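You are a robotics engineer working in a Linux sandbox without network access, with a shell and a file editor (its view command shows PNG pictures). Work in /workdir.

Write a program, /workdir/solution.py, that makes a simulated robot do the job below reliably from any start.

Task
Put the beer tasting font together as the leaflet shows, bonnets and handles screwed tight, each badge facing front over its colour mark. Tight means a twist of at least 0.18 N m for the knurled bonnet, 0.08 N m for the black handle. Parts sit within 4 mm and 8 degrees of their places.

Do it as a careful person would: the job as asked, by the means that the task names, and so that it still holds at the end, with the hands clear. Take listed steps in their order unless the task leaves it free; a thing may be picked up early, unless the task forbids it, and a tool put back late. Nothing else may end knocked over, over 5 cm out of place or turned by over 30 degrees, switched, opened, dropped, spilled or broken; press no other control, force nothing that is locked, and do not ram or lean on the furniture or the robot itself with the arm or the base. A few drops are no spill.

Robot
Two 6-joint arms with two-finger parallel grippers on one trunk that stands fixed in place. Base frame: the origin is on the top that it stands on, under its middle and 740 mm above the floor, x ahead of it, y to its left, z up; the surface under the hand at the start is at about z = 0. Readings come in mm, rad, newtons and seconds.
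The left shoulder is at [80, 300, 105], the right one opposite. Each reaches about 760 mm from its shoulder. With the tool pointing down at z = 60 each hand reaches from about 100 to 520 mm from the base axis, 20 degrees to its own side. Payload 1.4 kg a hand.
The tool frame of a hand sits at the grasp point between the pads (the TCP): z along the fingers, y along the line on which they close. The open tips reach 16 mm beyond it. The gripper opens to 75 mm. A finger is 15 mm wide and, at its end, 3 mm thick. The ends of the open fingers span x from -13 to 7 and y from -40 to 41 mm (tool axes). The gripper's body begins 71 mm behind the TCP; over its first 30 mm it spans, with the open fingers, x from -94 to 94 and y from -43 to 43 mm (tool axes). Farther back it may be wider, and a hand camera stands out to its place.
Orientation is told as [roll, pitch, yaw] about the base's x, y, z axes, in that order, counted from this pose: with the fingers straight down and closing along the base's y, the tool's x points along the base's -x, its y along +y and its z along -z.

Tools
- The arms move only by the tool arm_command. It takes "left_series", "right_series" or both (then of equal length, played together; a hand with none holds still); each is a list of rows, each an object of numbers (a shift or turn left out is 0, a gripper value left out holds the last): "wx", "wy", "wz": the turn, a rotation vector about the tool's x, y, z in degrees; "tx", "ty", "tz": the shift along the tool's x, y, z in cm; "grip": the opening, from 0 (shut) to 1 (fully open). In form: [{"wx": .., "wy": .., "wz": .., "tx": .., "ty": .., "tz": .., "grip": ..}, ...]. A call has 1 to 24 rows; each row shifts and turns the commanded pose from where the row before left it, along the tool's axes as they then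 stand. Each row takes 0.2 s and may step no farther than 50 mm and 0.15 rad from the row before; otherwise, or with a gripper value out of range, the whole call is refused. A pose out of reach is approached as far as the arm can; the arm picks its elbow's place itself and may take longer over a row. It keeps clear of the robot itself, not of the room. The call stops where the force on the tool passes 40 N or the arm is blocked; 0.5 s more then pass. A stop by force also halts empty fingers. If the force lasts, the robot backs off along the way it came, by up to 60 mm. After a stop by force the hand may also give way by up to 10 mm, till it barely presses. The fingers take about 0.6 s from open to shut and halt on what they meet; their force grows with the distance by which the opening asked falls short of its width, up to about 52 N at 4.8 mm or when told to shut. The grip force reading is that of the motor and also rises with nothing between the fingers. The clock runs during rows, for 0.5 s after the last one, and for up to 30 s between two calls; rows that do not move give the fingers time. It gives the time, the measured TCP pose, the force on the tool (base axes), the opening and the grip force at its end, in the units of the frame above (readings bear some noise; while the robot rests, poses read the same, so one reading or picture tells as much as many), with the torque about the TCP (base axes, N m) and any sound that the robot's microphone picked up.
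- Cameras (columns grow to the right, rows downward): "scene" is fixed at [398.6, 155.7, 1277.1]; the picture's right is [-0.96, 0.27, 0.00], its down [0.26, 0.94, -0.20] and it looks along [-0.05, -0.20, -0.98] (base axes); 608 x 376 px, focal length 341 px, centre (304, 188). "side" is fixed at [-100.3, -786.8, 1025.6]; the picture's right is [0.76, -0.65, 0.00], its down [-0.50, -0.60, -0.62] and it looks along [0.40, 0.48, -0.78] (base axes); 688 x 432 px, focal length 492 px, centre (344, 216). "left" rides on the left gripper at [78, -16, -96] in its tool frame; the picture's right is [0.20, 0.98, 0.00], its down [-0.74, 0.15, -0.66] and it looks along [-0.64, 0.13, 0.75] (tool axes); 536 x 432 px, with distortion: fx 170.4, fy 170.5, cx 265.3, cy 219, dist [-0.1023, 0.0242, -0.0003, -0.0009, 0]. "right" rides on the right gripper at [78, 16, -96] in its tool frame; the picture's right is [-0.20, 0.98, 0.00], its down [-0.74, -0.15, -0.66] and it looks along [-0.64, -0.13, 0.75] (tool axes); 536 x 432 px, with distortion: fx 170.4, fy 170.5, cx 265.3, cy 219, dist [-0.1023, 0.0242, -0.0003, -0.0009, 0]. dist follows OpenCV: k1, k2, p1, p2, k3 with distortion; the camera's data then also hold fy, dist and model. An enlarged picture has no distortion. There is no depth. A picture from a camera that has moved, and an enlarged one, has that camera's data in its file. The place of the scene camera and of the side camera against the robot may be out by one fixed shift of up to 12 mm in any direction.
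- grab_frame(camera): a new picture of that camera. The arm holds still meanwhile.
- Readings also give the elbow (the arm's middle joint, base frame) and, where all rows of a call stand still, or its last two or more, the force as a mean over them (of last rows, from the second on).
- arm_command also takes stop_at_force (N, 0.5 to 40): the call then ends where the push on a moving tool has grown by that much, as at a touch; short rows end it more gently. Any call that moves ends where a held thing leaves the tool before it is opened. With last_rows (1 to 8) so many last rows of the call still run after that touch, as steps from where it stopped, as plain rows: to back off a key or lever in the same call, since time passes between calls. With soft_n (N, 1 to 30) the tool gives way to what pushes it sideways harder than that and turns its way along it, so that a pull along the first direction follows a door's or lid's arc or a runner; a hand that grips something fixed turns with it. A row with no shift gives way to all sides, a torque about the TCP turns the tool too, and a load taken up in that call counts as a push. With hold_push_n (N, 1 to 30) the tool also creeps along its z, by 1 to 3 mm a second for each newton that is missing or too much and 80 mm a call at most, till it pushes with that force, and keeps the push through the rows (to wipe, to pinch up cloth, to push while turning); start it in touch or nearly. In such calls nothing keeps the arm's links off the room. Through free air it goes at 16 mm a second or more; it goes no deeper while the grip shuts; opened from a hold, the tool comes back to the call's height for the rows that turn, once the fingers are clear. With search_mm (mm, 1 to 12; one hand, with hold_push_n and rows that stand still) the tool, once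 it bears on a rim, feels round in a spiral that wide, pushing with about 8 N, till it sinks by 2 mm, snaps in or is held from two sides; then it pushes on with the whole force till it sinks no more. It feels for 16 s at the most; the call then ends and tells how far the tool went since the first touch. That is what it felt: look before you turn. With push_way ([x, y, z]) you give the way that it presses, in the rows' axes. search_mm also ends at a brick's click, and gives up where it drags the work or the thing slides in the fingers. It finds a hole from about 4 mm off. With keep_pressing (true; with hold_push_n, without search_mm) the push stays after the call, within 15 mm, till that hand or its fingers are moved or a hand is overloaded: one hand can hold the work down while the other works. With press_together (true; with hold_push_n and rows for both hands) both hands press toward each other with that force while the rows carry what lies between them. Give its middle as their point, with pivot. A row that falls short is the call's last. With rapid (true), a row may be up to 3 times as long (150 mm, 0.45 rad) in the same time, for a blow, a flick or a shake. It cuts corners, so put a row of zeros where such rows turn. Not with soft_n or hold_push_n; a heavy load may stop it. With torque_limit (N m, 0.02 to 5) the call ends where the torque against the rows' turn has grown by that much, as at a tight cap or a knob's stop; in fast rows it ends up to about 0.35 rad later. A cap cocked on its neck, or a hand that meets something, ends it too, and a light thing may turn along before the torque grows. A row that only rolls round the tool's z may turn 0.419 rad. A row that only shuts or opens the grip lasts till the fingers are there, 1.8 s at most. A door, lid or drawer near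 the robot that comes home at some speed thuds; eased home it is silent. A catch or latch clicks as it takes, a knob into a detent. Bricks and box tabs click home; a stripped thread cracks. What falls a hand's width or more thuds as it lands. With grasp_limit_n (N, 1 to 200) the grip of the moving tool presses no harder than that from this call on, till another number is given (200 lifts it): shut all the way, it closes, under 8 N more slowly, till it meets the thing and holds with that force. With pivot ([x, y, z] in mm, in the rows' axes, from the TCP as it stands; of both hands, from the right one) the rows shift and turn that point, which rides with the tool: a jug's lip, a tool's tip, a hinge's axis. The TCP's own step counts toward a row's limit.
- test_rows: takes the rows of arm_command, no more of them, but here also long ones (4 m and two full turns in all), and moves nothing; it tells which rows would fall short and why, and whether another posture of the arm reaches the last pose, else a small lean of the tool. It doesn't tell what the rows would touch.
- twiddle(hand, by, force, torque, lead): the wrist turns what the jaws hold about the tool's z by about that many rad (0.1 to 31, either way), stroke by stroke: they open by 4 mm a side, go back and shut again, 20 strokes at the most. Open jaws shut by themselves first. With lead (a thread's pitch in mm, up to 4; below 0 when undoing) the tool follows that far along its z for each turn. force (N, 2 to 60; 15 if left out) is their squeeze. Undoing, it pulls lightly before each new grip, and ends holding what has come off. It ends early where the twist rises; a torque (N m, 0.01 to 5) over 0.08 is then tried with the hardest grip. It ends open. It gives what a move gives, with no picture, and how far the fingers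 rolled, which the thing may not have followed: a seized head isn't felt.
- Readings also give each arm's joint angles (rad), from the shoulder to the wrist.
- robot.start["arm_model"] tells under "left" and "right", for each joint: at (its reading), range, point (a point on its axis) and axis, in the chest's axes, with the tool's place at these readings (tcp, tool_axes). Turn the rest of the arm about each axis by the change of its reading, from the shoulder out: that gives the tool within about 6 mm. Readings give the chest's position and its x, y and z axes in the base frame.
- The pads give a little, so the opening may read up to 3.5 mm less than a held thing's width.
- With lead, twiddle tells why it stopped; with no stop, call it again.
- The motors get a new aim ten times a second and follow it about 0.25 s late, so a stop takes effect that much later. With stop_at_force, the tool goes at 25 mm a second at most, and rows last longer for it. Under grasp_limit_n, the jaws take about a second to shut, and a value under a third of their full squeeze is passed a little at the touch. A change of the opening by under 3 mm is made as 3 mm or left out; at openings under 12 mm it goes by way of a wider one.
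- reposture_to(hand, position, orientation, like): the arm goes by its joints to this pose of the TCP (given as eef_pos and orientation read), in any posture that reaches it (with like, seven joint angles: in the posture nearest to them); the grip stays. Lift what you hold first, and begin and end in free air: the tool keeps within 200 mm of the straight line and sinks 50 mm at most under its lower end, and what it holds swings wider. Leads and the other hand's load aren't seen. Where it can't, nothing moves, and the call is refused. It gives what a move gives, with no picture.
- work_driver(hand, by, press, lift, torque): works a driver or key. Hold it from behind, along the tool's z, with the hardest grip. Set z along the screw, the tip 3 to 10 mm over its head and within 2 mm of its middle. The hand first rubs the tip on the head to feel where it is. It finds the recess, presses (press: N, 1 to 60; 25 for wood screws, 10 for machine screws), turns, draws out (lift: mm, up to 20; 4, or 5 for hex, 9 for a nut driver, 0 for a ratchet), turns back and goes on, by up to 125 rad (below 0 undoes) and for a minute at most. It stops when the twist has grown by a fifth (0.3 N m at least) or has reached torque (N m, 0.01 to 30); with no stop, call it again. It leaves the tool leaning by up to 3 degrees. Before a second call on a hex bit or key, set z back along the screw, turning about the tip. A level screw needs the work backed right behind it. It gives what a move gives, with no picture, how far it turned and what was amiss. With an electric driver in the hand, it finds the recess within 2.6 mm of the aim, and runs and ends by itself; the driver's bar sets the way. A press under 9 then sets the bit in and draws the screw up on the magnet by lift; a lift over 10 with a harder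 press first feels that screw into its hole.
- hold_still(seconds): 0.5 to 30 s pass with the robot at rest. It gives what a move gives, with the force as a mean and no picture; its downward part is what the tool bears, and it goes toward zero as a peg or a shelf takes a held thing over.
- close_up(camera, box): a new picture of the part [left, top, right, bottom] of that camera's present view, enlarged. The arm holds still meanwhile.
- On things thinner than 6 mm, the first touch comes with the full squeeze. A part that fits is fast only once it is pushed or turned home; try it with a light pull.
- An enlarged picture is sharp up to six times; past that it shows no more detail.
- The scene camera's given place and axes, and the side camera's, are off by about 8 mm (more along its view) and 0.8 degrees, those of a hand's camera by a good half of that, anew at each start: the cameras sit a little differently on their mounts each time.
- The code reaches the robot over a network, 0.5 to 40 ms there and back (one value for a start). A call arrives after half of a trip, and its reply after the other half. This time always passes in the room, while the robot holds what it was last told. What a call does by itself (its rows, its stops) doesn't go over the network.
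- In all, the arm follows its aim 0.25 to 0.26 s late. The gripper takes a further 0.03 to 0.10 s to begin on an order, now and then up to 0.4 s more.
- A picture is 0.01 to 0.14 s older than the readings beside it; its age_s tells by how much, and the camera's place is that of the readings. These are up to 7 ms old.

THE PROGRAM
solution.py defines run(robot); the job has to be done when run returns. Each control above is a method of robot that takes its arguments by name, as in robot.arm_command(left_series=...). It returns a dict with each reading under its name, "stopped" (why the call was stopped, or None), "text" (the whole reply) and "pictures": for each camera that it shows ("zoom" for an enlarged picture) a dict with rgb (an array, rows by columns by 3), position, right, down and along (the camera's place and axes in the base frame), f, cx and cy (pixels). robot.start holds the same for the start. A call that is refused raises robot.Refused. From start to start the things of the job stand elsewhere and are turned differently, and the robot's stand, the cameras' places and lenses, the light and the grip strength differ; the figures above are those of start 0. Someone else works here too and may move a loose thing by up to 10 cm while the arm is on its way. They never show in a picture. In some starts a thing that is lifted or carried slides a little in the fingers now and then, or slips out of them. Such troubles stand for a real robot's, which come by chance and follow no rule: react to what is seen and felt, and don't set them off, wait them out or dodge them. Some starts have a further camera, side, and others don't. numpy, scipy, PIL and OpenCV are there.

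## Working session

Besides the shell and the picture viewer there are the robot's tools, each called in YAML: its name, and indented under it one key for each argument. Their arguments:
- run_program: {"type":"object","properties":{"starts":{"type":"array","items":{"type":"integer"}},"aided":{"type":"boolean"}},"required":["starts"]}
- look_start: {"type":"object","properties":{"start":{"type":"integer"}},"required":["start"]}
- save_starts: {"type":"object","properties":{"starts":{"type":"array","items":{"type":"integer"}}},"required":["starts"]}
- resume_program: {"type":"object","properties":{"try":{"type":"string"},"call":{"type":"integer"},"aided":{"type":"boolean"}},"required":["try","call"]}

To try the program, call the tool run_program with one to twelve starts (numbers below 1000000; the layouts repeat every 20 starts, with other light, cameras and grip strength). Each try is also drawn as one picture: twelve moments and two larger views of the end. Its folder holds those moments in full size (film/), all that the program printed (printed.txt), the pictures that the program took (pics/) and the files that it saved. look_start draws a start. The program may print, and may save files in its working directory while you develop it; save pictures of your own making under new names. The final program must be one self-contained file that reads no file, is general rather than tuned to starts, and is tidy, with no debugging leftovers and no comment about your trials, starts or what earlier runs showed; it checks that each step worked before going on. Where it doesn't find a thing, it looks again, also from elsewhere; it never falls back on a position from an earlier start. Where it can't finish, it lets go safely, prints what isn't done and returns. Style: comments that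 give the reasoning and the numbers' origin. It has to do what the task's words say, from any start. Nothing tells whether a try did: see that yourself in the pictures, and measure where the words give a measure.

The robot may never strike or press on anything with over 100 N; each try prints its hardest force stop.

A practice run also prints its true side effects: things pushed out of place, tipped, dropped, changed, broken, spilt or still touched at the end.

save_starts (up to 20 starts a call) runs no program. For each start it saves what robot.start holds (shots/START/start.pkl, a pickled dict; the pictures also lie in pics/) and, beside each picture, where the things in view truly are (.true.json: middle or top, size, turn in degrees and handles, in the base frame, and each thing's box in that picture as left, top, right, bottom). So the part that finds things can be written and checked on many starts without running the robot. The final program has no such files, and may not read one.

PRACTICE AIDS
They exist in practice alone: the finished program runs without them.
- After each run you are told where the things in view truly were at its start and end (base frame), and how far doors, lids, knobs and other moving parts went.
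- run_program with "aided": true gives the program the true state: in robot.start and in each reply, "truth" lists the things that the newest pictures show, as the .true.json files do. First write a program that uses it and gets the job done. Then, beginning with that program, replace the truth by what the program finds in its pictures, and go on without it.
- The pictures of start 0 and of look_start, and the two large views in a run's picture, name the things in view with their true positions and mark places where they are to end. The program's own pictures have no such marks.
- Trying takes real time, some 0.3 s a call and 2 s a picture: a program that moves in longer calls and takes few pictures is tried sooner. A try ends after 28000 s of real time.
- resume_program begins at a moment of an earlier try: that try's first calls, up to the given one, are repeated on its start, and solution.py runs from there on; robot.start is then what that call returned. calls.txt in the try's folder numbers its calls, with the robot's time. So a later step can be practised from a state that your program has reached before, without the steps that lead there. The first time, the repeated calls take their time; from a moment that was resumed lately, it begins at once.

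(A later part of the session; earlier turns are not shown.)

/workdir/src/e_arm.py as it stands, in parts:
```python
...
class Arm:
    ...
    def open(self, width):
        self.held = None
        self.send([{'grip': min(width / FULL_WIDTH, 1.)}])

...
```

View /workdir/runs/050_start138/film.png

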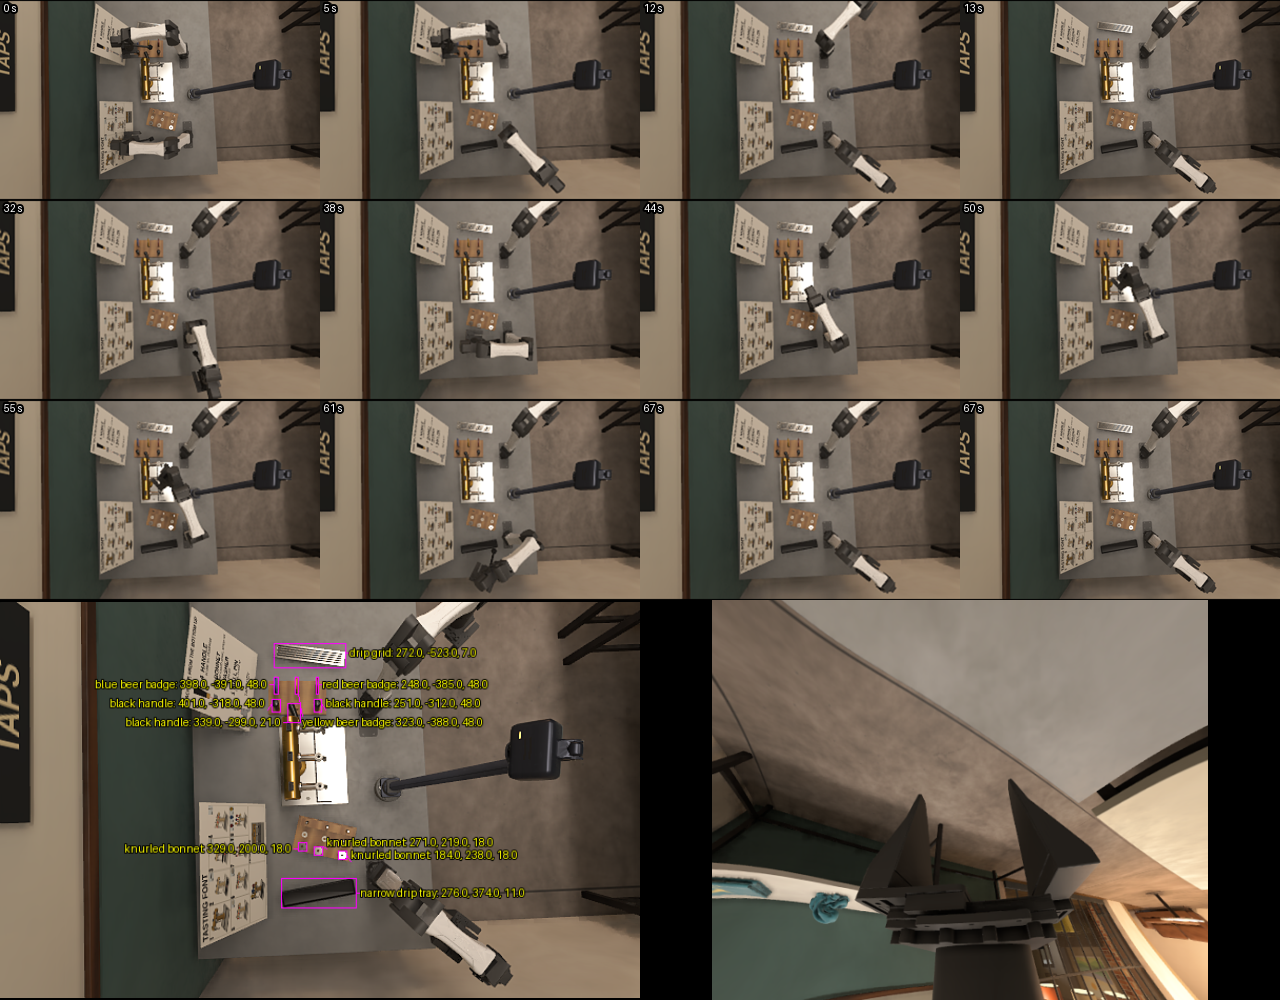

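```bash
cd /workdir; python3 - <<'E'
from PIL import Image
ns=['021_zoom','028_zoom','030_left','031_zoom','034_left','035_zoom','037_left','038_zoom','040_left','041_zoom','008_zoom','012_zoom']
W=Image.new('RGB',(1600,1000))
for i,n in enumerate(ns):
    im=Image.open(f'runs/050_start138/pics/{n}.png'); print(n,im.size); im.thumbnail((400,333)); W.paste(im,((i%4)*400,(i//4)*333))
W.save('/tmp/m.png')
E
cat src/e_arm.py
```

```text
021_zoom (536, 434)
028_zoom (536, 434)
030_left (536, 432)
031_zoom (536, 434)
034_left (536, 432)
035_zoom (536, 434)
037_left (536, 432)
038_zoom (536, 434)
040_left (536, 432)
041_zoom (536, 434)
008_zoom (608, 376)
012_zoom (688, 432)


# ======================================================================== the arms

class Arm:
    """One arm with its camera. Poses given to it and by it are true poses in the world, which
    is the base frame as it is tied to the font."""

    def __init__(self, bench, hand):
        self.bench, self.hand, self.posture = bench, hand, Posture(hand, bench.doubts)
        self.command = self.reading()
        self.lens = Picture(bench.robot.start['pictures'][hand])
        self.mount = inv(self.reading()) @ self.lens.C
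        self.held, self.grip, self.held_width, self.taken_from = None, None, 0., None
        self.drift, self.bumps = np.zeros(6), []

    # -------------------------------------------------------------------- readings
    def value(self, name):
        return self.bench.readings[f'{self.hand}_{name}']

    def reading(self):
        R = Rotation.from_euler('xyz', self.value('orientation')).as_matrix()
        return pose(R, self.value('eef_pos')) @ FINGERS_DOWN

    def joints(self):
        return solve_joints(self.hand, self.reading())

    def tool(self):
        return self.posture.tool(self.joints())

    def width(self):
        return max(self.value('gripper_width'), 0.)

    def body(self, margin=2.):
        """The hand, and the arm's links, as things that hide others or are in their way."""
        points = apply(self.posture.base(), chain(self.hand, self.joints())[0])
        points[0, 2] = 0
        links = [Rod(a, b, 42 + margin, weight=0) for a, b in zip(points[:4], points[1:5])]
        links += [Ball(p, 52 + margin, weight=0) for p in points[1:5]]
        eye = self.mount[:3, 3]
        camera = [Ball(eye + [14, 0, -17], 21, weight=0), Rod(eye + [7, 0, -15], (-13, 0, -122), 8, weight=0)]
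        return [Thing('hand', hand_solids(self.width(), margin) + camera, (0, 0, -90), 150, self.tool()),
                Thing('arm', links, points[2], 480, np.eye(4))]

    # -------------------------------------------------------------------- moving
    def send(self, rows, **options):
        """Returns whether all rows ran. Otherwise the command goes on from where the tool is."""
        robot, done = self.bench.robot, True
        for k in range(0, len(rows), 24):
            try:
                self.bench.readings = robot.arm_command(**{self.hand + '_series': rows[k:k + 24]}, **options)
                done = not self.bench.readings['stopped']
            except robot.Refused:
                LOG('REFUSED', traceback.format_exc().splitlines()[-1])
                done = False
            if not done:
                break
        distance, angle = apart(self.command, self.reading())
        done = done and distance < 25 and angle < .2
        if not done:
            self.command = self.reading()
        if self.held:
            self.held.T = self.tool() @ self.grip
            if not self.feels(self.held_width):
                part, self.held_width = self.held, self.width()
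                if self.width() > 1.5:
                    raise Lost(f'the {part.name} has shifted in the fingers')
                self.held = None
                raise Lost(f'the {part.name} slipped out of the fingers')
        return done

    def feels(self, width):
        """Whether the shut fingers hold something that wide; the pads give by up to 3.5 mm.
        A single reading can catch the fingers on the move, so it takes three to say no."""
        for again in (False, True, True):
            if again:
                self.bench.readings = self.bench.robot.hold_still(seconds=.5)
            if max(width - 4, width / 3) < self.width() < width + 3:
                return True
        return False

    def follow(self, commands, step=45., opening=None, **options):
        """Straight from command to command. If the hand bumps into something, it eases off and
        the place is shunned from then on. In free moves and in the presses that are meant, the
        readings stay under 19 N and 0.8 N m."""
        before = [self.command, *commands][-2]
        done = self.send(self.rows(commands, step, opening), **options)
        halted = any(word in (self.bench.readings.get('stopped') or '') for word in ('force on the tool', 'blocked'))
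        if halted or np.linalg.norm(self.value('force')) > 24 or np.linalg.norm(self.value('wrist_torque')) > 1.2:
            self.bumps.append(self.tool())
            if done:
                self.send(self.rows([before], 10))
            raise Lost(f'the {self.hand} hand has bumped into something')
        return done

    def rows(self, commands, step, opening=None):
        """Rows of at most step mm and step / 330 rad that lead through the commands."""
        rows = []
        for goal in commands:
            distance, angle = apart(self.command, goal)
            count = max(1, math.ceil(max(distance, angle * 330) / step))
            for left in range(count, 0, -1):
                ahead = between(self.command, goal, 1 / left)
                x = untwist(inv(self.command) @ ahead) * ([.1] * 3 + [1 / DEG] * 3)
                rows.append(dict(zip(('tx', 'ty', 'tz', 'wx', 'wy', 'wz'), x.tolist())))
                self.command = ahead
        if opening is not None:
            rows[0]['grip'] = min(opening / FULL_WIDTH, 1.)
        return rows

    def command_for(self, T):
        return chain(self.hand, self.posture.joints(T))[2]

    def glide(self, *poses, **options):
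        return self.follow([self.command_for(T) for T in poses], **options)

    def nudge(self, *poses, learn=.6, step=8., pressing=(0, 0, 0), **options):
        """A short, exact move. The soft joints rest up to 15 mm off their aim, and wander by about
        one, so a share of each miss is learnt and allowed for in the next move; but not a miss
        along the line on which the hand is pressing."""
        goals = [self.command_for(T) for T in poses]
        done = self.follow([goal @ twist(self.drift) for goal in goals], step, **options)
        miss, line = untwist(inv(self.reading()) @ goals[-1]), np.r_[pressing @ self.tool()[:3, :3], 0, 0, 0]
        most = np.repeat((14, .03), 3)
        self.drift = (self.drift + learn * (miss - miss @ line * line)).clip(-most, most)
        return done

    def miss(self, T, point=PAD_CORNER):
        """By how much a point of the tool misses the place that it has at T."""
        return apply(self.tool(), point) - apply(T, point)

    def settle(self, T, within=.5, point=PAD_CORNER, tries=8):
        """Nudges till the point is so near its place sideways; height is half as critical."""
        for _ in range(tries):
            if np.linalg.norm(self.miss(T, point) * [1, 1, .5]) < within:
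                break
            self.nudge(T)

    def open(self, width):
        self.held = None
        self.send([{'grip': min(width / FULL_WIDTH, 1.)}])

    def close(self, force):
        self.send([{'grip': 0.}, {}, {}], grasp_limit_n=force)

    # -------------------------------------------------------------------- planning
    def gaps(self, joints, width, things, load=None):
        """Gaps (mm) by obstacle, by set of joint readings and by point of the hand. The obstacles
        are the table, the arm itself and the things; load is a held part. Also returns each
        point's distance from the fingertips."""
        balls = hand_balls(width, tuple(self.mount[:3, 3]))
        levers = np.hypot(*(balls[:, :3] - PAD_CORNER)[:, ::2].T)
        kept = np.r_[balls[:-5, 3] + 30, 45, 22, 12, 12, 12]
        if load:
            outline = part_outline(load)
            kept = np.r_[kept, outline[:, 3]]
            balls = np.vstack([balls, np.column_stack([apply(self.grip, outline[:, :3]), outline[:, 3]])])
        base, points, own = self.posture.base(), [], []
        for q in joints:
            links, _, T = chain(self.hand, self.posture.bent(q))
            forearm = links[2] + np.outer((.4, .7, 1), links[3] - links[2])
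            hand = apply(T @ twist(self.posture.x[Posture.TOOL]), balls[:, :3])
            points.append(apply(base, np.vstack([hand, forearm])))
            # The robot keeps the camera's lens 45 mm, and the hand 30 mm, off its own foot and upper link.
            rods = [Rod(links[0] * [1, 1, 0], links[0] + 40 * Z, 47), Rod(links[1], links[2], 42)]
            own.append(min((rod.distance(hand) - kept).min() for rod in rods))
        levers = np.r_[levers, np.zeros(len(balls) - len(levers)), [200] * 3]
        radii, points = np.tile(np.r_[balls[:, 3], [55] * 3], len(joints)), np.concatenate(points)
        gaps = np.full((len(things) + 2, len(points)), 99.)
        gaps[0], gaps[1] = points[:, 2] - radii, np.repeat(own, len(levers))
        for row, thing in zip(gaps[2:], things):
            near = np.flatnonzero(np.linalg.norm(points - thing.centre(), axis=1) - radii < thing.radius + 35)
            if len(near):
                row[near] = thing.distance(points[near]) - radii[near]
        return gaps.reshape(len(gaps), len(joints), -1), levers

    def ease(self, poses, width, *ignore, slack=0.):
        """How well the arm can take these poses for fine work: from 0 (barely) to 1, or below 0.
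        The fingertips are placed to half a millimetre, the far parts of the hand to a centimetre.
        By slack, the hand may come closer to things than that."""
        joints = []
        for T in poses:
            joints.append(self.posture.joints(T))
            if joint_room(joints[-1]) < .04:
                return -1.
        gaps, levers = self.gaps(joints, width, [t for t in self.bench.obstacles() if t not in ignore])
        room = (min(map(joint_room, joints)) - .04) / .2
        ease = min(slack + min(room, (gaps / (.5 + np.minimum(.1 * levers, 12))).min() - .4), 1.)
        bumps = sum(any(np.less(apart(T, bump), (25, .3)).all() for T in poses) for bump in self.bumps)
        return min(ease, ease * .05 ** bumps)

    def in_the_way(self):
        return [t for t in self.bench.obstacles() if t is not self.held] + self.bench.other(self).body(margin=35)

    def clearances(self, joints, width, things):
        """Room (mm) for travelling, by set of joint readings and by obstacle, beyond a margin
        that grows from the fingertips to 8 mm. Unknown loose parts are up to 76 mm high, so the
        table counts as 60 mm higher; the rest is in the room that a route keeps."""
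        gaps, levers = self.gaps(joints, width, things, self.held)
        gaps[0] -= 60
        return (gaps - np.minimum(.15 * levers, 8)).min(2).T

    def detour(self, start, goal, boldness, random):
        """A random pose beside the straight way: drawn in rather than raised, for a
        part that slips out should not fall far, nor onto the font."""
        shares = random.uniform(-.15, 1.15, 3)[[0, 1, 1, 1, 2, 2]]
        aside = random.normal(0, .1 + .4 * boldness, 6) * [1, 0, 0, 1, 1, 1]
        T = chain(self.hand, start + (goal - start) * shares + aside)[2]
        top = max(chain(self.hand, q)[2][2, 3] for q in (start, goal))
        T[:3, 3] += (arm_base(self.hand) - T[:3, 3]) * random.uniform(-.1, .6)
        T[2, 3] = random.uniform(100, top + 60 + 300 * boldness)
        return T

    def route(self, goal, width, spare):
        """Joint readings to pass on the way to goal with so many mm to spare, or None. If the
        straight way is not free, random branches grow from both ends till two meet, and the
        detour is then cut and pulled short."""
        start, random, things = self.joints(), np.random.default_rng(0), self.in_the_way()
        ends = self.clearances([start, goal], width, things)
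        # The way may come as near to a thing as its ends do, but only near those ends.
        slack, most = np.full(ends.shape[1], 1.), np.full(ends.shape[1], spare)
        slack[0], most[1] = 8, 2

        def free(a, b):
            way = joint_steps(a, b, 20)[::-1]
            from_ends = np.abs(way[:, None] - [start, goal]).max(2, keepdims=True)
            needed = np.minimum((ends - slack + 2.5 * abs(spare) * from_ends).min(1), most)
            return all((self.clearances(way[k::5], width, things) > needed[k::5]).all()
                       for k in range(min(5, len(way))))

        def nearest(branches, q):
            return min(branches, key=lambda branch: np.linalg.norm((branch[-1] - q) * JOINT_LEVERS))

        trees, way = ([[start]], [[goal]]), [start, goal] if free(start, goal) else None
        for attempt in range(1000):
            if way:
                break
            side, aim = attempt % 2, self.detour(start, goal, min(attempt / 600, 1), random)
            if len(trees[side]) < attempt / 20:
                # This end is hemmed in, so the way out is felt for by short steps to all sides.
                tip = trees[side][random.integers(len(trees[side]))][-1]
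                aim = shift(*random.normal(0, 50, 3)) @ chain(self.hand, tip)[2]
            aim = solve_joints(self.hand, aim).clip(*(JOINT_RANGE + [.08, -.08]).T)
            branch = nearest(trees[side], aim)
            via = branch[-1] + (aim - branch[-1]) * random.choice((.15, .4, 1))
            if free(branch[-1], via):
                trees[side].append(branch + [via])
                other = nearest(trees[1 - side], via)
                if free(via, other[-1]):
                    way = (branch + [via] + other[::-1])[::1 - 2 * side]
        if not way:
            return None
        stops = [0]
        while stops[-1] < len(way) - 1:
            stops.append(next(k for k in range(len(way) - 1, 0, -1)
                              if k == stops[-1] + 1 or free(way[stops[-1]], way[k])))
        way = [way[k] for k in stops]
        for share, k in itertools.product((.6, .4, .25), range(1, len(way) - 1)):
            via = way[k] + share * ((way[k - 1] + way[k + 1]) / 2 - way[k])
            if free(way[k - 1], via) and free(via, way[k + 1]):
                way[k] = via
        return way[1:]

    def travel(self, T, opening=None):
        """To T along a free way. In joint space no point of the way is out of reach. The arm
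        trails its aim by a row or so, and would cut corners without a pause at each."""
        goal, self.drift = self.posture.joints(T), np.zeros(6)
        for _ in range(3):
            routes = (self.route(goal, max(self.width(), opening or 0), spare) for spare in (20, 10, 4, 0, -3))
            stops = next(filter(None, routes), None)
            if stops is None:
                raise Failed(f'there is no free way for the {self.hand} arm')
            way = np.vstack([[a, *joint_steps(a, b, 40)] for a, b in zip([self.joints()] + stops, stops)])
            if self.follow([chain(self.hand, q)[2] for q in way[1:]], step=49, opening=opening):
                return
        raise Failed(f'the {self.hand} arm is stopped on its way')

    # -------------------------------------------------------------------- seeing
    def pictures(self, *regions, wide=True):
        """The wide picture, and an enlarged one of each region (centre, radius)."""
        C, robot = self.tool() @ self.mount, self.bench.robot
        self.lens.C = C
        shots = [robot.grab_frame(camera=self.hand)['pictures'][self.hand]] if wide else []
        shots += [robot.close_up(camera=self.hand, box=zoom_box(self.lens, *region))['pictures']['zoom']
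                  for region in regions]
        return [Picture(shot, C) for shot in shots]

    def in_view(self, part, T, tool):
        """The share of a part at T that no other thing hides from the camera."""
        eye = apply(tool, self.mount[:3, 3])
        sights = apply(T, part_outline(part)[:, :3]) - eye
        others = [thing for thing in self.bench.things
                  if thing.kind and math.dist(thing.T[:2, 3], T[:2, 3]) > 10 and thing is not part]
        return 1 - np.mean(np.any([thing.hides(eye, sights) for thing in others], 0))

    def expect(self, thing):
        """How the twist by which this hand misjudges a thing goes with the errors of arms and
        boards, and that twist's covariance."""
        rate, board = np.zeros((6, 72)), thing.board or thing
        if thing is not self.held:
            rate[:, Doubts.SLOTS[self.hand]] = -adjoint(inv(thing.T)) @ self.posture.move_to(self.joints())
        if board.name in Doubts.SLOTS:
            rate[:, Doubts.SLOTS[board.name]] = adjoint(inv(thing.T) @ board.T)
        return rate, rate @ self.bench.doubts.cov @ rate.T + thing.doubt + spread([.2] * 3, [.001] * 3)

    def match(self, thing, pictures, **effort):
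        """Fits a thing in this hand's pictures."""
        prior, C = self.expect(thing)[1], self.tool() @ self.mount
        for picture in pictures:
            picture.C = C
        return search([(p, thing.solids) for p in pictures], thing.T, prior, self.bench.blockers(thing), **effort)

    def second_look(self, thing, pictures, fit):
        """Tries whether a big thing's fit is a false one. Returns the one to go by."""
        bench = self.bench
        if thing is bench.font:
            # Its true fits score 0.6 or more; after a false one, the arm's errors are in doubt.
            kept = bench.doubts.cov
            bench.doubts.renew(self.hand, Posture.DOUBT / 4, keep=1.)
            other = self.match(thing, pictures, budget=15000, keep=6) if fit.score < .6 else fit
            if other.score > .55 and other.merit > 1.2 * fit.merit + 10:
                LOG('second look', round(fit.score, 2))
                return other
            bench.doubts.cov = kept
        elif bench.slide(thing, pictures, fit):
            return self.match(thing, pictures)
        return fit

    def sight(self, thing, pictures, least=.35, wary=False, **effort):
        """Fits a thing. If the share least of its edges is found, the misfit is shared out
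        between the thing's pose and the arm's errors. Returns whether it was."""
        fit = self.match(thing, pictures, **effort)
        if thing.radius > 100 and (wary or fit.score < .6 and fit.hits > 40 and not thing.kind):
            fit = self.second_look(thing, pictures, fit)
        (rate, prior), C = self.expect(thing), pictures[0].C
        self.bench.note(self.hand, thing, pictures, fit)
        if min(fit.score, fit.all_round) < least or fit.hits < 20:
            return False
        self.bench.learn(rate, prior, fit)
        self.bench.correct(thing, prior, fit)
        C = thing.T @ inv(fit.T) @ C
        for picture in pictures:
            picture.C = C
        if self.held:
            self.held.T = self.tool() @ self.grip
        return True


def joint_steps(a, b, step):
    """Joint readings from a (left out) to b that move the tool by about step mm each."""
    turn_rate = np.abs([b[0] - a[0], (b - a)[1:4].sum(), b[4] - a[4], b[5] - a[5]])
    count = max(np.linalg.norm((b - a) * JOINT_LEVERS), 320 * np.linalg.norm(turn_rate)) / step
    return np.linspace(a, b, math.ceil(count + 1e-9) + 1)[1:]


@functools.lru_cache(maxsize=None)
def part_outline(part):
    """Points with radii that cover a part."""
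    if part.kind in ('tray', 'grid'):
        return np.array([(x, y, z, 0) for x in np.linspace(-135, 135, 19)
                         for y in (-28, 0, 28) for z in (0, part.height)])
    if part.kind == 'badge':
        rim = [(0, 25 * math.sin(a), 47 + 25 * math.cos(a), 4) for a in np.arange(12) * 30 * DEG]
        return np.array(rim + [(0, 0, 8, 8)])
    r = {'pin': 7, 'washer': 10.5, 'bonnet': 15.6, 'handle': 13}[part.kind]
    return np.array([(r * math.cos(a), r * math.sin(a), z, 0) for a in np.arange(8) * 45 * DEG
                     for z in np.linspace(0, part.height, part.height // 15 + 2)])


def zoom_box(lens, centre, radius):
    """The part of a camera's view that holds a ball; enlarging gains nothing beyond six times."""
    point = apply(inv(lens.C), centre)
    uv = lens.pixels(point + radius * np.vstack([across(unit(point)), -np.array(across(unit(point)))]))
    half = lens.size * np.clip((np.ptp(uv, axis=0) / lens.size).max(), 1 / 6, 1) / 2
    middle = np.clip(lens.pixels(point), half, lens.size - half)
    return [int(v) for v in np.r_[middle - half, middle + half].round()]
```

View /tmp/m.png

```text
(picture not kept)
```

```bash
cd /workdir; cat src/g_hunt.py
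```

```text
# ======================================================================== looking for lost parts

# Length and width of the patch that a small part makes from above.
PATCHES = {'pin': (55, 10), 'washer': (19, 19), 'bonnet': (28, 26), 'handle': (60, 24), 'badge': (52, 50)}
# What a part rests on when it has fallen over: rings, by their heights along it and their radii.
RINGS = {'pin': ((0, 3), (10, 3), (20, 7), (30, 3.9), (40, 3.9), (52, 3.9), (64.5, 3.9)),
         'bonnet': ((0, 15.6), (16, 15.6)),
         'handle': ((0, 9.2), (15.7, 9.2), (25, 10), (35, 10.8), (45, 11.6), (55, 12.5), (64.5, 13.25)),
         'badge': [(z, 3.5) for z in range(0, 71, 14)]}


def ground(bench, point):
    """The height of what a part would lie on there: table, board, plate, tray or grid."""
    heights = np.arange(44.5, 0, -1)
    line = np.column_stack([np.tile(point[:2], (len(heights), 1)), heights])
    inside = np.any([thing.distance(line) < 0 for thing in bench.things if thing.radius > 100], 0)
    return heights[inside.argmax()] + .5 if inside.any() else 0.


def lying(bench, part, point, yaw):
    """The pose of a part that lies with its middle over the point, as low as it can, and with
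    its top toward yaw."""
    way, rises = np.array([math.cos(yaw), math.sin(yaw), 0]), np.arange(-.5, .51, .01)
    along = np.array(RINGS[part.kind])[:, 0] - part.height / 2
    heights = [ground(bench, point + s * way) + r for s, (_, r) in zip(along, RINGS[part.kind])]
    middles = (heights - np.outer(rises, along)).max(1) + .1 * np.abs(rises)
    slope = math.asin(rises[middles.argmin()])
    return flat(*point[:2], yaw, middles.min()) @ turn(Y, math.pi / 2 - slope) @ shift(z=-part.height / 2)


def above_ground(bench, part):
    """A part's pose, raised if it lies on its side and is believed to be a little too deep."""
    rings = [(apply(part.T, (0, 0, z)), r) for z, r in RINGS.get(part.kind, ()) if abs(part.T[2, 2]) < .8]
    depths = [ground(bench, point) + r - point[2] for point, r in rings]
    return shift(z=max([0] + [depth for depth in depths if depth < 4])) @ part.T


def resting_poses(bench, part, point, count):
    """The ways in which a part can rest at a point, with count directions where that matters."""
    yaws, standing = np.linspace(0, 2 * math.pi, count, endpoint=False), flat(*point[:2], 0, ground(bench, point))
    if part.kind in ('tray', 'grid'):
        return [standing @ turn(Z, yaw / 2) for yaw in yaws]
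    poses = [lying(bench, part, point, yaw) for yaw in yaws if part.kind in RINGS]
    if part.kind == 'badge':
        return poses + [T @ turn(Z, math.pi) for T in poses]
    return [standing] + poses


def stored_places(bench, part):
    """The places for such a part on its board that no other one takes up."""
    places = [board.T @ shift(x, y, z) for board in bench.boards
              for stored, y, z in STORED[board.name] if stored == part.kind for x in (-75, 0, 75)]
    others = [other for other in bench.things if other.kind and other is not part]
    return [T for T in places if all(math.dist(other.T[:3, 3], T[:3, 3]) > 15 for other in others)]


def resting_doubt(part, T, slide, askew=1.):
    """Doubt about a pose that rests on something, tipping and turning about the part's middle."""
    upright_and_round = abs(T[2, 2]) > .9 and part.kind != 'badge'
    carried = adjoint(inv(T) @ shift(*apply(T, part.middle)))
    tip, spin = (.03, .001) if upright_and_round else (.05, .14)
    return carried @ spread(slide, slide, 1.3 * askew, tip * askew, tip * askew, spin) @ carried.T


def known(bench, part, T):
    """Whether a part at T would be where another one is known to be."""
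    return any(other.distance(apply(T, [part.middle]))[0] < 3 for other in bench.things
               if other.kind in PATCHES and other is not part)


def sight_marks(arm, point, pictures):
    """Sights the board or font that is nearest to the point, which sets the arm right there."""
    marks = [t for t in arm.bench.things if t is arm.bench.font or t in arm.bench.boards]
    mark = min(marks, key=lambda t: t.distance(point[None])[0])
    return mark.distance(point[None])[0] > 130 or arm.sight(mark, pictures)


def go_and_see(bench, point, distance, tilt, turned_by=0., rather=None):
    """Brings a hand's camera to a view of the point. Returns the arm, or None if neither can."""
    for arm in sorted(bench.arms.values(), key=lambda a: math.dist(point, arm_base(a.hand)) - 150 * (a is rather)):
        bench.clear_for(arm)
        T = viewpoint(arm, point, distance, tilt, turned_by)
        if T is not None:
            arm.travel(T, FULL_WIDTH)
            return arm
    return None


def try_poses(arm, part, poses, slide, pictures):
    """The poses to which a part's fits lead from these poses, the best first."""
    trials = []
    for part.T in poses:
        part.doubt = resting_doubt(part, part.T, slide)
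        fit = arm.match(part, pictures, budget=1000, keep=2)
        trials.append((fit.all_round * math.sqrt(fit.hits), part.T @ twist(fit.x)))
    return [T for _, T in sorted(trials, key=lambda trial: -trial[0]) if not known(arm.bench, part, T)]


def identify(arm, part, point):
    """Tries all the ways in which the part could rest on the sight line through the point."""
    bench = arm.bench
    pictures = arm.pictures((point, part.radius + 35), wide=False)
    eye, poses = pictures[0].C[:3, 3], resting_poses(bench, part, point, 16)
    if part.kind == 'bonnet':
        poses.append(poses[0] @ shift(z=part.height) @ turn(X, math.pi))
    poses = [shift(*(eye - point)[:2] * (apply(T, part.middle)[2] - point[2]) / (eye - point)[2]) @ T for T in poses]
    poses += [T for T in stored_places(bench, part) if math.dist(T[:2, 3], point[:2]) < 50]
    found = try_poses(arm, part, poses, 6, pictures)
    if found and abs(found[0][2, 2]) < .8:
        # It may lie askew, across an edge or on a peg.
        T, middle = found[0], shift(*apply(found[0], part.middle))
        across_it = unit(np.cross(T[:3, 2], Z))
        found = try_poses(arm, part, [shift(z=z) @ middle @ turn(across_it, slope) @ inv(middle) @ T
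                                      for slope in np.linspace(-.4, .4, 5) for z in (-3, 0, 3)], 4, pictures)
    for T in found[:1]:
        if part.kind != 'badge' and abs(T[2, 2]) < .8:
            T = shift(*T[:3, 3]) @ turn(Z, math.atan2(T[1, 2], T[0, 2])) @ turn(Y, lean_of(T))
        part.T, part.doubt = T, resting_doubt(part, T, 3, askew=2.)
        return arm.sight(part, pictures, .45, keep=5)
    return False


def scan(bench, part, point, reach, tilt=10 * DEG):
    """Looks for a small part within reach of the point, with a hand's camera."""
    arm = go_and_see(bench, point, 200, tilt)
    if arm is None:
        return False
    pictures, level = arm.pictures((point, reach + 40)), max(ground(bench, point), BOARD_TOP) + 2
    sight_marks(arm, point, pictures)
    view = TopView(pictures, level, bench.blockers(part))
    feature = view.oddness(PATCHES[part.kind][1] + 25)
    view.only_near(point, reach + 50)
    spots = [np.r_[T[:2, 3], level] for T in view.patches(feature, *PATCHES[part.kind], 4)]
    if part.kind in ('washer', 'bonnet'):
        # These may be of the table's colour, but their outline is the same however they stand.
        poses = [resting_poses(bench, part, point + (*step, 0), 0)[0] for step in lattice((reach, 40), (reach, 40))]
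        spots[:0] = [apply(T, part.middle) for T in try_poses(arm, part, poses, 10, pictures[1:])[:1]]
    return any(identify(arm, part, spot) for spot in spots)


def seek(bench, thing):
    """Finds a board, the tray or the grid: from the fixed cameras, or else from the hands."""
    if find(bench, thing, bench.overview()):
        return
    for y in (400, -450, 0):
        arm = go_and_see(bench, np.array([340., bench.font.T[1, 3] + y, 0.]), 380, 10 * DEG)
        if arm and find(bench, thing, {arm.hand: arm.pictures()}):
            return
    raise Stuck(f'the {thing.name} is nowhere to be seen')


def find_on_font(bench, part, T):
    """Looks whether a small part that was lost over its place T has got there, or sticks there
    askew. One view cannot tell a lean from a shift, so two are fitted together."""
    if part.kind not in PATCHES or part.T[2, 3] < 150 or math.dist(part.T[:2, 3], T[:2, 3]) > 25:
        return False
    centre, views = apply(T, part.middle), []
    for turned_by in (-.7, .7):
        arm = go_and_see(bench, centre, 150, 55 * DEG, turned_by)
        pictures = arm and arm.pictures((centre, part.radius + 35))
        if arm and arm.sight(bench.font, pictures):
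            views.append((pictures[1], part.solids))
    fit = search(views, T, spread(2, 2, 6, .1, .1, .05), bench.blockers(part), budget=15000, keep=8)
    bench.note('left', part, [p for p, _ in views], fit)
    if min(fit.score, fit.all_round) > .42:
        bench.put(part, fit.T, spread(1, 1, 1, .03, .03, .03))
    return part in bench.things


def hunt(bench, part):
    """Finds a lost part: round where it was, where the fixed cameras see something odd that
    has changed, and at last by sweeping the table and the corners under the font."""
    if part.board:
        visit(bench, part.board)
    last, part.board = part.centre() * [1, 1, 0] + BOARD_TOP * Z, None
    if ground(bench, last) + part.height > part.centre()[2]:
        part.doubt = resting_doubt(part, part.T, 3)
        arm = go_and_see(bench, part.centre(), 120 + part.radius, 35 * DEG)
        if arm and look_at_part(arm, part, .5, wary=True):
            return
    if part.kind not in PATCHES:
        return seek(bench, part)
    if scan(bench, part, last, 100):
        return
    for name, pictures in bench.overview().items():
        view = TopView(pictures, BOARD_TOP + 2, bench.blockers(part))
        feature = view.oddness(PATCHES[part.kind][1] + 25)
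        view.only_table(bench.font)
        if name in bench.earlier:
            feature = np.minimum(feature, view.change(TopView(bench.earlier[name], BOARD_TOP + 2, [bench.pole])))
        for T in view.patches(feature, *PATCHES[part.kind], 3):
            if scan(bench, part, T[:3, 3] + BOARD_TOP * Z, 30):
                return
    spots = [np.array([x, y, BOARD_TOP]) for x in (200, 370, 540) for y in range(-680, 681, 170)]
    for spot in sorted(spots, key=lambda spot: math.dist(spot, last))[:12]:
        if scan(bench, part, spot, 110, 30 * DEG):
            return
    raise Stuck(f'the {part.name} is nowhere to be seen')


def visit(bench, board):
    """Looks at a board from near, and returns the arm that did. If someone has moved the board,
    it is sought anew, and its parts go along."""
    for tilt in (15 * DEG, 25 * DEG, 5 * DEG):
        arm = go_and_see(bench, board.centre() - 25 * X, 250, tilt)
        if arm and arm.sight(board, arm.pictures((board.centre(), 140)), .55, wary=True):
            return arm
        seek(bench, board)
    raise Failed(f'the {board.name} is not to be seen from near')


def colours_at(pictures, points):
    """Which of the three colours is at which of three points."""
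    chromas = []
    for picture, point in zip(pictures, points):
        pixels = picture.pixels(apply(inv(picture.C), point)).round().astype(int).clip(0, picture.size - 1)
        rgb = np.median(picture.rgb[pixels[:, 1], pixels[:, 0]], axis=0)
        chromas.append(rgb / (rgb.sum() + 20))
    return max(itertools.permutations(COLOURS), key=lambda names: sum(c @ COLOURS[n] for c, n in zip(chromas, names)))


def read_marks(bench):
    """Each hand looks at the font from two sides, to learn its arm's errors. Returns the
    colours of the marks, from the left."""
    font, colours = bench.font, None
    for arm in bench.arms.values():
        bench.clear_for(arm)
        calibrate(arm)
        sightings = 0
        for tilt, turned_by in ((55, 0.), (40, .6), (30, 0.), (60, .4)):
            T = viewpoint(arm, apply(font.T, (-70, 0, 150)), 260, tilt * DEG, turned_by * SIDE[arm.hand])
            if T is not None and sightings < 2:
                arm.travel(T, FULL_WIDTH)
                pictures = arm.pictures((font.centre() + 40 * Z, 180))
                sightings += arm.sight(font, pictures, .55, wary=True)
                if sightings and not colours:
                    patch = np.c_[np.zeros(15), lattice((6, 3), (2, 2))]
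                    marks = [apply(font.T, patch + (-7.75, y, 206.3)) for y in (TAP_PITCH, 0, -TAP_PITCH)]
                    colours = colours_at(pictures[1:] * 3, marks)
        if not sightings:
            raise Failed(f'the {arm.hand} hand does not see the font')
    return colours


def check_boards(bench):
    """Looks at the parts on each board, reads the badges' colours, and finds what has strayed."""
    missing = []
    for board in bench.boards:
        arm = visit(bench, board)
        for kind, *_ in STORED[board.name]:
            row = [part for part in bench.things if part.board is board and part.kind == kind]
            pictures = [arm.pictures((part.centre(), part.radius + 25), wide=False)[0] for part in row]
            if kind == 'badge':
                # The top of the face, which the badge in front does not hide.
                patch = np.c_[np.full(15, -3.4), lattice((8, 4), (2, 2)) + (0, 65)]
                for part, colour in zip(row, colours_at(pictures, [apply(part.T, patch) for part in row])):
                    part.solids, part.colour, part.name = part_model(kind, colour).solids, colour, f'{colour} badge'
            missing += [part for part, picture in zip(row, pictures) if not arm.sight(part, [picture], .45)]
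    LOG('missing', [p.name for p in missing])
    for part in missing:
        bench.forget(part)
    # These were gone before the first pictures, so a change since then does not point to them.
    earlier, bench.earlier = bench.earlier, {}
    for part in missing:
        part.board = None
        hunt(bench, part)
        LOG('found', part.name, part.centre(), part.T[:3, 2])
    bench.earlier = earlier
```

```bash
cd /workdir; cat src/f_bench.py; cat src/c_models.py; ls dev; cat dev/harness.py | head -120
```

```text
# ======================================================================== the bench

class Bench:
    """What is known of the work place."""

    def __init__(self, robot):
        self.robot, self.readings = robot, robot.start
        self.things, self.font, self.earlier, self.doubts = [], None, {}, Doubts()
        self.marks, self.fitted = (), {}
        self.boards = [parts_board_model(), handle_board_model()]
        self.parts = [part_model('tray'), part_model('grid')]
        for board in self.boards:
            for (kind, y, z), x in itertools.product(STORED[board.name], (-75, 0, 75)):
                self.parts.append(part_model(kind))
                self.parts[-1].board, self.parts[-1].T, self.parts[-1].doubt = board, shift(x, y, z), STORED_DOUBT
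        self.cameras = {name: Picture(data) for name, data in robot.start['pictures'].items() if name not in SIDE}
        self.arms = {hand: Arm(self, hand) for hand in SIDE}
        # The scene camera's pole stands on the base frame's origin.
        self.pole = Thing('pole', [upright(0, 0, 0, 900, 60)], (0, 0, 300), 400, np.eye(4))
        # The font stands about in the middle of the table, 840 mm from the wall on its left.
        self.wall = Thing('wall', [Box((-900, 760, 0), (900, 900, 900))], (0, 0, 0), 1500, shift(y=-190))

    def other(self, arm):
        return self.arms['left' if arm.hand == 'right' else 'right']

    def all(self, kind):
        return [part for part in self.parts if part.kind == kind]

    def obstacles(self):
        foot = [Box((-55, -105, 0), (45, 105, 22)), upright(0, 0, 0, 105, 42)]
        feet = [Thing('foot', foot, (0, 0, 50), 130, arm.posture.base() @ shift(*arm_base(hand)[:2]))
                for hand, arm in self.arms.items()]
        return self.things + [self.pole, self.wall] + feet

    def blockers(self, thing):
        return [t for t in self.things if t is not thing] + [t for arm in self.arms.values() for t in arm.body()]

    def put(self, thing, T, doubt=None):
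        """Corrects a thing's pose, and with a board that of the parts on it."""
        riders = [part for part in self.parts if part.board is thing]
        for part in riders:
            part.T = T @ inv(thing.T) @ part.T
        thing.T = T
        if doubt is not None and thing in self.boards:
            self.doubts.renew(thing.name, doubt)
        elif doubt is not None:
            thing.doubt = doubt
        if thing not in self.things:
            self.things += [thing] + riders
        for arm in self.arms.values():
            if arm.held is thing:
                arm.grip = inv(arm.tool()) @ T

    def slide(self, thing, pictures, fit):
        """Shifts a board, the tray or the grid lengthwise if that fits clearly better. A board's
        slots repeat, so that a part of it fits by up to 0.73 where it is not."""
        by = slid([(p, thing.solids) for p in pictures], fit, self.blockers(thing), .75 if thing in self.boards else .5)
        if by:
            LOG('slid', thing.name, round(by), round(fit.score, 2))
            doubt = FOUND_DOUBT if thing in self.boards else thing.doubt + spread(4, [0] * 5)
            self.put(thing, thing.T @ shift(by + fit.x[0]), doubt)
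        return by

    def learn(self, rate, prior, fit):
        errors = self.doubts.learn(rate, prior, fit)
        for hand, arm in self.arms.items():
            arm.posture.x += errors[hand]
        for board in self.boards:
            if board in self.things:
                self.put(board, board.T @ twist(errors[board.name]))

    def correct(self, thing, prior, fit):
        """Gives the thing that share of a fit's twist which its own doubt has in the prior."""
        gain = thing.doubt @ np.linalg.inv(prior)
        thing.doubt = thing.doubt - gain @ (prior - fit.cov) @ gain.T
        self.put(thing, thing.T @ twist(gain @ fit.x))

    def forget(self, part):
        if part in self.things:
            self.things.remove(part)

    def clear_for(self, arm=None):
        """One arm works at a time; the other waits behind the robot. The way there runs near the
        wrist's end stop, so it goes by the readings and not by true poses."""
        for other in sorted(self.arms.values(), key=lambda other: other is arm):
            *_, beside, behind, parked = park_poses(other.hand)
            away = apart(other.reading(), parked)[0] < 60
            if other is arm and away:
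                other.follow([behind, beside])
            elif other is not arm and not away:
                other.travel(other.posture.tool(solve_joints(other.hand, beside)))
                if not (other.follow([behind, parked]) or other.follow([parked])):
                    raise Failed(f'the {other.hand} arm does not get out of the way')

    def enlarged(self, camera, centre, radius):
        lens = self.cameras[camera]
        reply = self.robot.close_up(camera=camera, box=zoom_box(lens, centre, radius))
        return Picture(reply['pictures']['zoom'], lens.C)

    def overview(self):
        """From each fixed camera, the wide picture and three enlarged ones that cover the table."""
        self.clear_for()
        return {name: [Picture(self.robot.grab_frame(camera=name)['pictures'][name], lens.C)]
                + [self.enlarged(name, (370, y, 30), 290) for y in (300, -130, -540)]
                for name, lens in self.cameras.items()}

    def note(self, *what):
        pass


def park_poses(hand):
    """The way aside, drawn in to pass the wall. At its end, behind the robot, not even the
    elbow hides the table from the fixed cameras or is in the other arm's way."""
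    ways = [(heading, 190, 285, 35) for heading in (25, 50, 75, 100, 130)] + [(140, 240, 170, 0)]
    return [flat(*arm_base(hand)[:2], heading * DEG * SIDE[hand]) @ pointing((out, 0, z), 0, tilt * DEG)
            for heading, out, z, tilt in ways]


def viewpoint(arm, point, distance, tilt, turned_by=0.):
    """A free tool pose from which the camera sees a point past the fingers: as near as may be
    to the given distance, tilt, and heading off the arm's own direction. None if there is none."""
    radial = math.atan2(*(point - arm_base(arm.hand))[1::-1])
    options = itertools.product(np.arange(0, 71, 10) * DEG, np.arange(-80, 81, 20) * DEG, (1, 1.25, 1.5, 1.9))
    for t, heading, farther in sorted(options, key=lambda o: 1.5 * abs(o[0] - tilt) + abs(o[1] - turned_by) + 2 * o[2]):
        T = pointing((0, 0, 0), radial + heading, t)
        T[:3, 3] = point - T[:3, :3] @ (arm.mount[:3, 3] + distance * farther * unit([-.2, 0, 1]))
        q = arm.posture.joints(T)
        if (joint_room(q) > .15 and np.delete(arm.clearances([q], FULL_WIDTH, arm.in_the_way()), 1).min() > 20
                and arm.ease([T], FULL_WIDTH) > .3):
            return T
    return None


def calibrate(arm):
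    """Finds the hand camera's true place from the fingers, which it sees against the bare table
    between the arms."""
    s = SIDE[arm.hand]
    arm.travel(pointing((150, 100 * s, 130), -75 * DEG * s))
    pictures, widths = [], []
    for width in (75, 45, 19, 0):
        arm.open(width)
        pictures += arm.pictures((apply(arm.tool(), (0, 0, -15)), 52), wide=False)
        widths.append(arm.width())
    arm.mount, score = find_mount(pictures, widths, arm.mount)
    return score


# ======================================================================== the things
# Sizes come from fitting these solids to hand-camera pictures from many sides.
# The font's origin is on the table under its column; x points from the taps to the column.

TAP_X, TAP_PITCH, TAP_TOP, SOCKET_TOP = -89.9, 95., 197.7, 214.7
PLATE_TOP, FENCE_X, TRAY_X, BOARD_TOP = 8.2, -81.2, -109.2, 10.
BRIGHT = (1 / 3,) * 3
COLOURS = {'yellow': (0., 1., -1.), 'blue': (-1., 0., 1.), 'red': (1., -1., 0.)}
GRID_SLOTS = Slots(123, 13.8, 8.9, 5)


def font_model():
    solids = [Box((-194.4, -149, 0), (52.9, 149, PLATE_TOP), weight=.5),
              Box((FENCE_X, -141.8, PLATE_TOP), (-75.9, 141.8, 17.3), DARK),
              upright(0, 0, 22, 169.9, 27.2, look=WARM, ends=(NO_END, NO_END)),
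              upright(0, 0, PLATE_TOP, 13.2, 43.4, look=WARM, weight=.5, sides=False),
              Rod((0, -132, 169.9), (0, 132, 169.9), 26.4, look=WARM)]
    solids += [Box((-132.5, s * 136.75, PLATE_TOP), (FENCE_X, s * 141.8, 17.3), DARK) for s in (-1, 1)]
    for y in (TAP_PITCH, 0, -TAP_PITCH):
        solids += [Box((-7.45, y - 14.45, 192), (7.45, y + 14.45, SOCKET_TOP), DARK),
                   Box((-7.75, y - 12.15, 200.6), (-7.45, y + 12.15, 212.1), BRIGHT, face=-X),
                   upright(TAP_X, y, 184, TAP_TOP, 11.05, ends=(NO_END, FLAT_END)),
                   upright(TAP_X, y, 154, 184, 13.5, ends=(NO_END, NO_END)),
                   Rod((TAP_X, y, 166.2), (-33, y, 166.2), 7.9, weight=.5, ends=(NO_END, NO_END)),
                   Rod((-33, y, 166.2), (-15, y, 166.2), 15, weight=0),
                   upright(-111.5, y, 112, 141, 6, weight=.5, ends=(FLAT_END, NO_END)),
                   Rod((-111.5, y, 141), (-100, y, 160.7), 6, weight=.3, ends=(NO_END, NO_END))]
    return Thing('font', solids, (-70, 0, 100), 230)


def parts_board_model():
    solids = [Box((-109.2, -64.2, 0), (109.2, 64.2, BOARD_TOP), WARM), Box((-100, -60, BOARD_TOP), (100, -30, 21.2))]
    solids += [upright(x, 0, BOARD_TOP, 18, 7.2, look=DARK, weight=.3, ends=(NO_END, NO_END)) for x in (-75, 0, 75)]
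    return Thing('parts board', solids, (0, 0, 10), 130, np.eye(4))


def handle_board_model():
    solids = [Box((-109.4, -64.4, 0), (109.4, 64.4, BOARD_TOP), WARM)]
    solids += [Box((x - 7.55, -42.35, BOARD_TOP), (x + 7.55, -13.65, 25.8)) for x in (-75, 0, 75)]
    return Thing('handle board', solids, (0, 0, 10), 130, np.eye(4))


def leaflet_model(width):
    """A card, 297 mm high, that leans back by 30 degrees on a stand. It faces -x."""
    corners = np.array([(0, 1, 0), (0, -1, 0), (148, -1, 257), (148, 1, 257)]) * [1, width / 2, 1]
    rim = [Line(a, b, (a + b) / 2 - corners.mean(0), BRIGHT) for a, b in zip(corners, np.roll(corners, 1, 0))]
    return Thing('leaflet', rim + [Hull(np.vstack([corners, corners[:2] + 200 * X]), -1)], (90, 0, 110), 290)


def part_model(kind, colour=None):
    """A part's origin is the middle of its foot. A badge faces -x; tray and grid lie along x."""
    if kind == 'pin':
        # Chrome mirrors its surroundings along the outline, so the rims count for more.
        foot = dict(ends=(FLAT_END, NO_END))
        solids = [upright(0, 0, 0, 14, 3, **foot), Ball((0, 0, 19.7), 6.8, weight=.7),
                  upright(0, 0, 25.4, 50, 3.9, weight=.7, **foot), upright(0, 0, 50, 64.3, 3.95, **foot),
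                  upright(0, 0, 64.3, 66, 3.95, 2.9, weight=2.)]
    elif kind == 'washer':
        # White, but in the hand's shade it is darker than what lies behind it.
        solids = [upright(0, 0, 0, 5, 10.45), Ring((0, 0, 5), Z, 4.8, weight=.5)]
    elif kind == 'bonnet':
        solids = [upright(0, 0, 0, 15.9, 15.6), Ring((0, 0, 15.9), Z, 4.8, DARK), Ring((0, 0, 0), -Z, 11.5)]
    elif kind == 'handle':
        solids = [upright(0, 0, 0, 15.7, 9.2, look=WARM)]
        solids += turned([(15.7, 9.2), (64.5, 13.25), (71, 12.05), (74.3, 5)], look=DARK)
    elif kind == 'badge':
        ink = {'yellow': DARK, None: ANY}.get(colour, BRIGHT)
        solids = [Rod((-.2, 0, 47), (4, 0, 47), 29, look=DARK, ends=(NO_END, FLAT_END)),
                  Rod((-3.6, 0, 47), (-.2, 0, 47), 28.8, look=COLOURS.get(colour, ANY)),
                  Ring((-3.6, 0, 47), -X, 25.3, ink), Box((-3.5, -11, 0), (3.5, 11, 20), DARK, .5)]
    elif kind == 'tray':
        solids = [Box((-134.5, -27.7, 0), (134.5, 27.7, 21.5), DARK)]
    else:
        solids = [Box((-134.8, -27.8, 6.2), (134.8, 27.8, 13.8), axes=(0,)), GRID_SLOTS,
                  Box((-123, -20.3, 13.8), (123, 20.3, 13.81), DARK, face=Z, axes=(0,))]
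    height, radius = {'pin': (66, 35), 'washer': (5, 12), 'bonnet': (16, 19), 'handle': (75, 40),
                      'badge': (76, 42), 'tray': (22, 140), 'grid': (14, 140)}[kind]
    part = Thing(f'{colour} {kind}' if colour else kind, solids, (0, 0, height / 2), radius)
    part.kind, part.colour, part.height = kind, colour, height
    return part


# Where the parts belong on their boards: kind, y and z. They come in threes, 75 mm apart in x.
STORED = {'parts board': (('pin', -45, BOARD_TOP), ('washer', 0, 18), ('bonnet', 44.5, BOARD_TOP)),
          'handle board': (('handle', 45, BOARD_TOP), ('badge', -28, BOARD_TOP))}
STORED_DOUBT = spread(1.5, 1.5, .5, .01, .01, .01)
FOUND_DOUBT = spread(5, 4, .3, .002, .002, .015)       # of a thing that a fixed camera has found
ba.py
ba4.pkl
base.py
coll.py
cropf.py
e1.py
e10.py
e11.py
e12.py
e13.py
e14.py
e15.py
e16.py
e17.py
e18.py
e19.py
e2.py
e20.py
e21.py
e22.py
e23.py
e3.py
e4.py
e5.py
e6.py
e7.py
e8.py
e9.py
ed.py
eng.py
final047.py
fit.py
fix1.pkl
font1.pkl
font2.pkl
font3.pkl
fontm.py
good045.py
harness.py
lay.py
m0.pkl
mounts.pkl
off.py
p1.py
p10.py
p11.py
p12.py
p13.py
p14.py
p15.py
p16.py
p17.py
p18.py
p19.py
p2.py
p20.py
p21.py
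p22.py
p23.py
p24.py
p25.py
p26.py
p27.py
p28.py
p29.py
p3.py
p30.py
p31.py
p32.py
p4.py
p5.py
p6.py
p7.py
p8.py
p9.py
pm.py
pre.py
pre2.py
raw.pkl
rep.py
src_before_tidy
strip.py
t1.py
t10.py
t11.py
t12.py
t13.py
t14.py
t15.py
t16.py
t17.py
t18.py
t19.py
t2.py
t20.py
t21.py
t22.py
t23.py
t3.py
t30.py
t4.py
t5.py
t6.py
t7.py
t8.py
t9.py
util.py
views.pkl
why.py
wid.py
x.py


# ---------------------------------------------------------------- practice harness (not in the final program)
import pickle, time, traceback, os
np.set_printoptions(precision=2, suppress=True, linewidth=200)
class Spy:
    def __init__(s, robot, n=0):
        s._r, s.n, s.log, s.start, s.Refused, s.truth = robot, n, [], robot.start, robot.Refused, robot.start.get('truth')
    def __getattr__(s, k):
        f = getattr(s._r, k)
        def call(**kw):
            s.n += 1
            r = f(**kw)
            if r.get('truth'): s.truth = r['truth']
            s.log.append((s.n, k, kw, {a: b for a, b in r.items() if a != 'pictures'}))
            if k == 'arm_command' and r['stopped']: LOG('stopped', r['stopped'])
            return r
        return call
class Pk(pickle.Pickler):
    def persistent_id(s, o):
        if isinstance(o, Spy): return 'robot'
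        if isinstance(o, type) and globals().get(o.__name__) is o and o.__module__ == Bench.__module__: return o.__name__
class Upk(pickle.Unpickler):
    def persistent_load(s, k): return SPY if k == 'robot' else globals()[k]
def checkpoint(b):
    r = b.readings; b.readings = {k: v for k, v in r.items() if k != 'pictures'}
    with open(f'ck{SPY.n}.pkl', 'wb') as f: Pk(f).dump(b)
    LOG('checkpoint', SPY.n)
def restore(path):
    SPY.n = int(path.split('ck')[-1].split('.')[0])
    BENCHES.append(Upk(open('/workdir/runs/' + path, 'rb')).load()); b = BENCHES[-1]
    for n, C in b.cameras.items():
        if isinstance(C, np.ndarray): b.cameras[n] = b.earlier[n][0]
    b.boards = [t for t in b.things if t.name in STORED]
    for p in b.parts: p.solids = part_model(p.kind, p.colour).solids
    return b
def LOG(*a):
    with open('log.txt', 'a') as f: print(f'[{SPY.n}]', *a, file=f)
def draw(p, items, blockers=(), px=5):
    im = np.ascontiguousarray(p.rgb).copy()
    for solids, T in items:
        E = seen_edges(p, solids, T, blockers, px)
        for (u, v), e in zip(p.pixels(apply(inv(p.C) @ T, E[:, :3])), E):
            cv2.circle(im, (int(u * 16), int(v * 16)), 12, (0, 255, 0) if np.any(e[9:12]) else (255, 0, 255), -1, cv2.LINE_AA, 4)
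    return im
NOTES = [0]
def note(self, camera, thing, pictures, fit):
    NOTES[0] += 1
    LOG('fit', NOTES[0], camera, thing.name, f'{min(fit.score,fit.all_round):.2f} {fit.hits:.0f} x', fit.x[:3], fit.x[3:] / DEG, 'sd', np.sqrt(np.diag(fit.cov))[:3])
    os.makedirs('fits', exist_ok=True)
    bl = self.blockers(thing)
    ims = [draw(p, [(thing.solids, fit.T)], bl) for p in pictures]
    h = max(i.shape[0] for i in ims)
    im = np.hstack([np.pad(i[::-1, ::-1] if camera in SIDE else i, ((0, h - len(i)), (0, 0), (0, 0))) for i in ims])
    cv2.imwrite(f'fits/{NOTES[0]:03d}_{SPY.n}_{camera}_{thing.name.replace(" ", "")}.jpg', im[..., ::-1], [1, 92])
    if KEEP:
        ps = []
        for p in pictures:
            q = Picture.__new__(Picture); q.__dict__ = {**p.__dict__, 'cache': {}, 'C': p.C.copy()}; ps.append(q)
        with open(f'fits/{NOTES[0]:03d}.pkl', 'wb') as f: Pk(f).dump(dict(pictures=ps, thing=thing, T=fit.T, x=fit.x, blockers=bl))
KEEP = True
Bench.note = note
def truth(*names):
    SPY.grab_frame(camera='scene')
    for t in SPY.truth or ():
        if any(n in t['name'] for n in names): LOG('  truth', t['name'], t['centre'], 'yaw', t.get('yaw'), 'tilt', t.get('tilt'), t.get('foot_top_z'))
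BENCHES = []
_init = Bench.__init__
def init(self, robot): BENCHES.append(self); _init(self, robot)
Bench.__init__ = init
real_run = globals().get('run')
def run(robot):
    global SPY
    SPY = Spy(robot)
    try: (globals().get('experiment') or real_run)(SPY)
    except Exception: LOG(traceback.format_exc()); print(traceback.format_exc().splitlines()[-1])
    finally: BENCHES and checkpoint(BENCHES[-1]); pickle.dump(SPY.log, open('calls.pkl', 'wb'))
Box.axes = (0, 1, 2)
```

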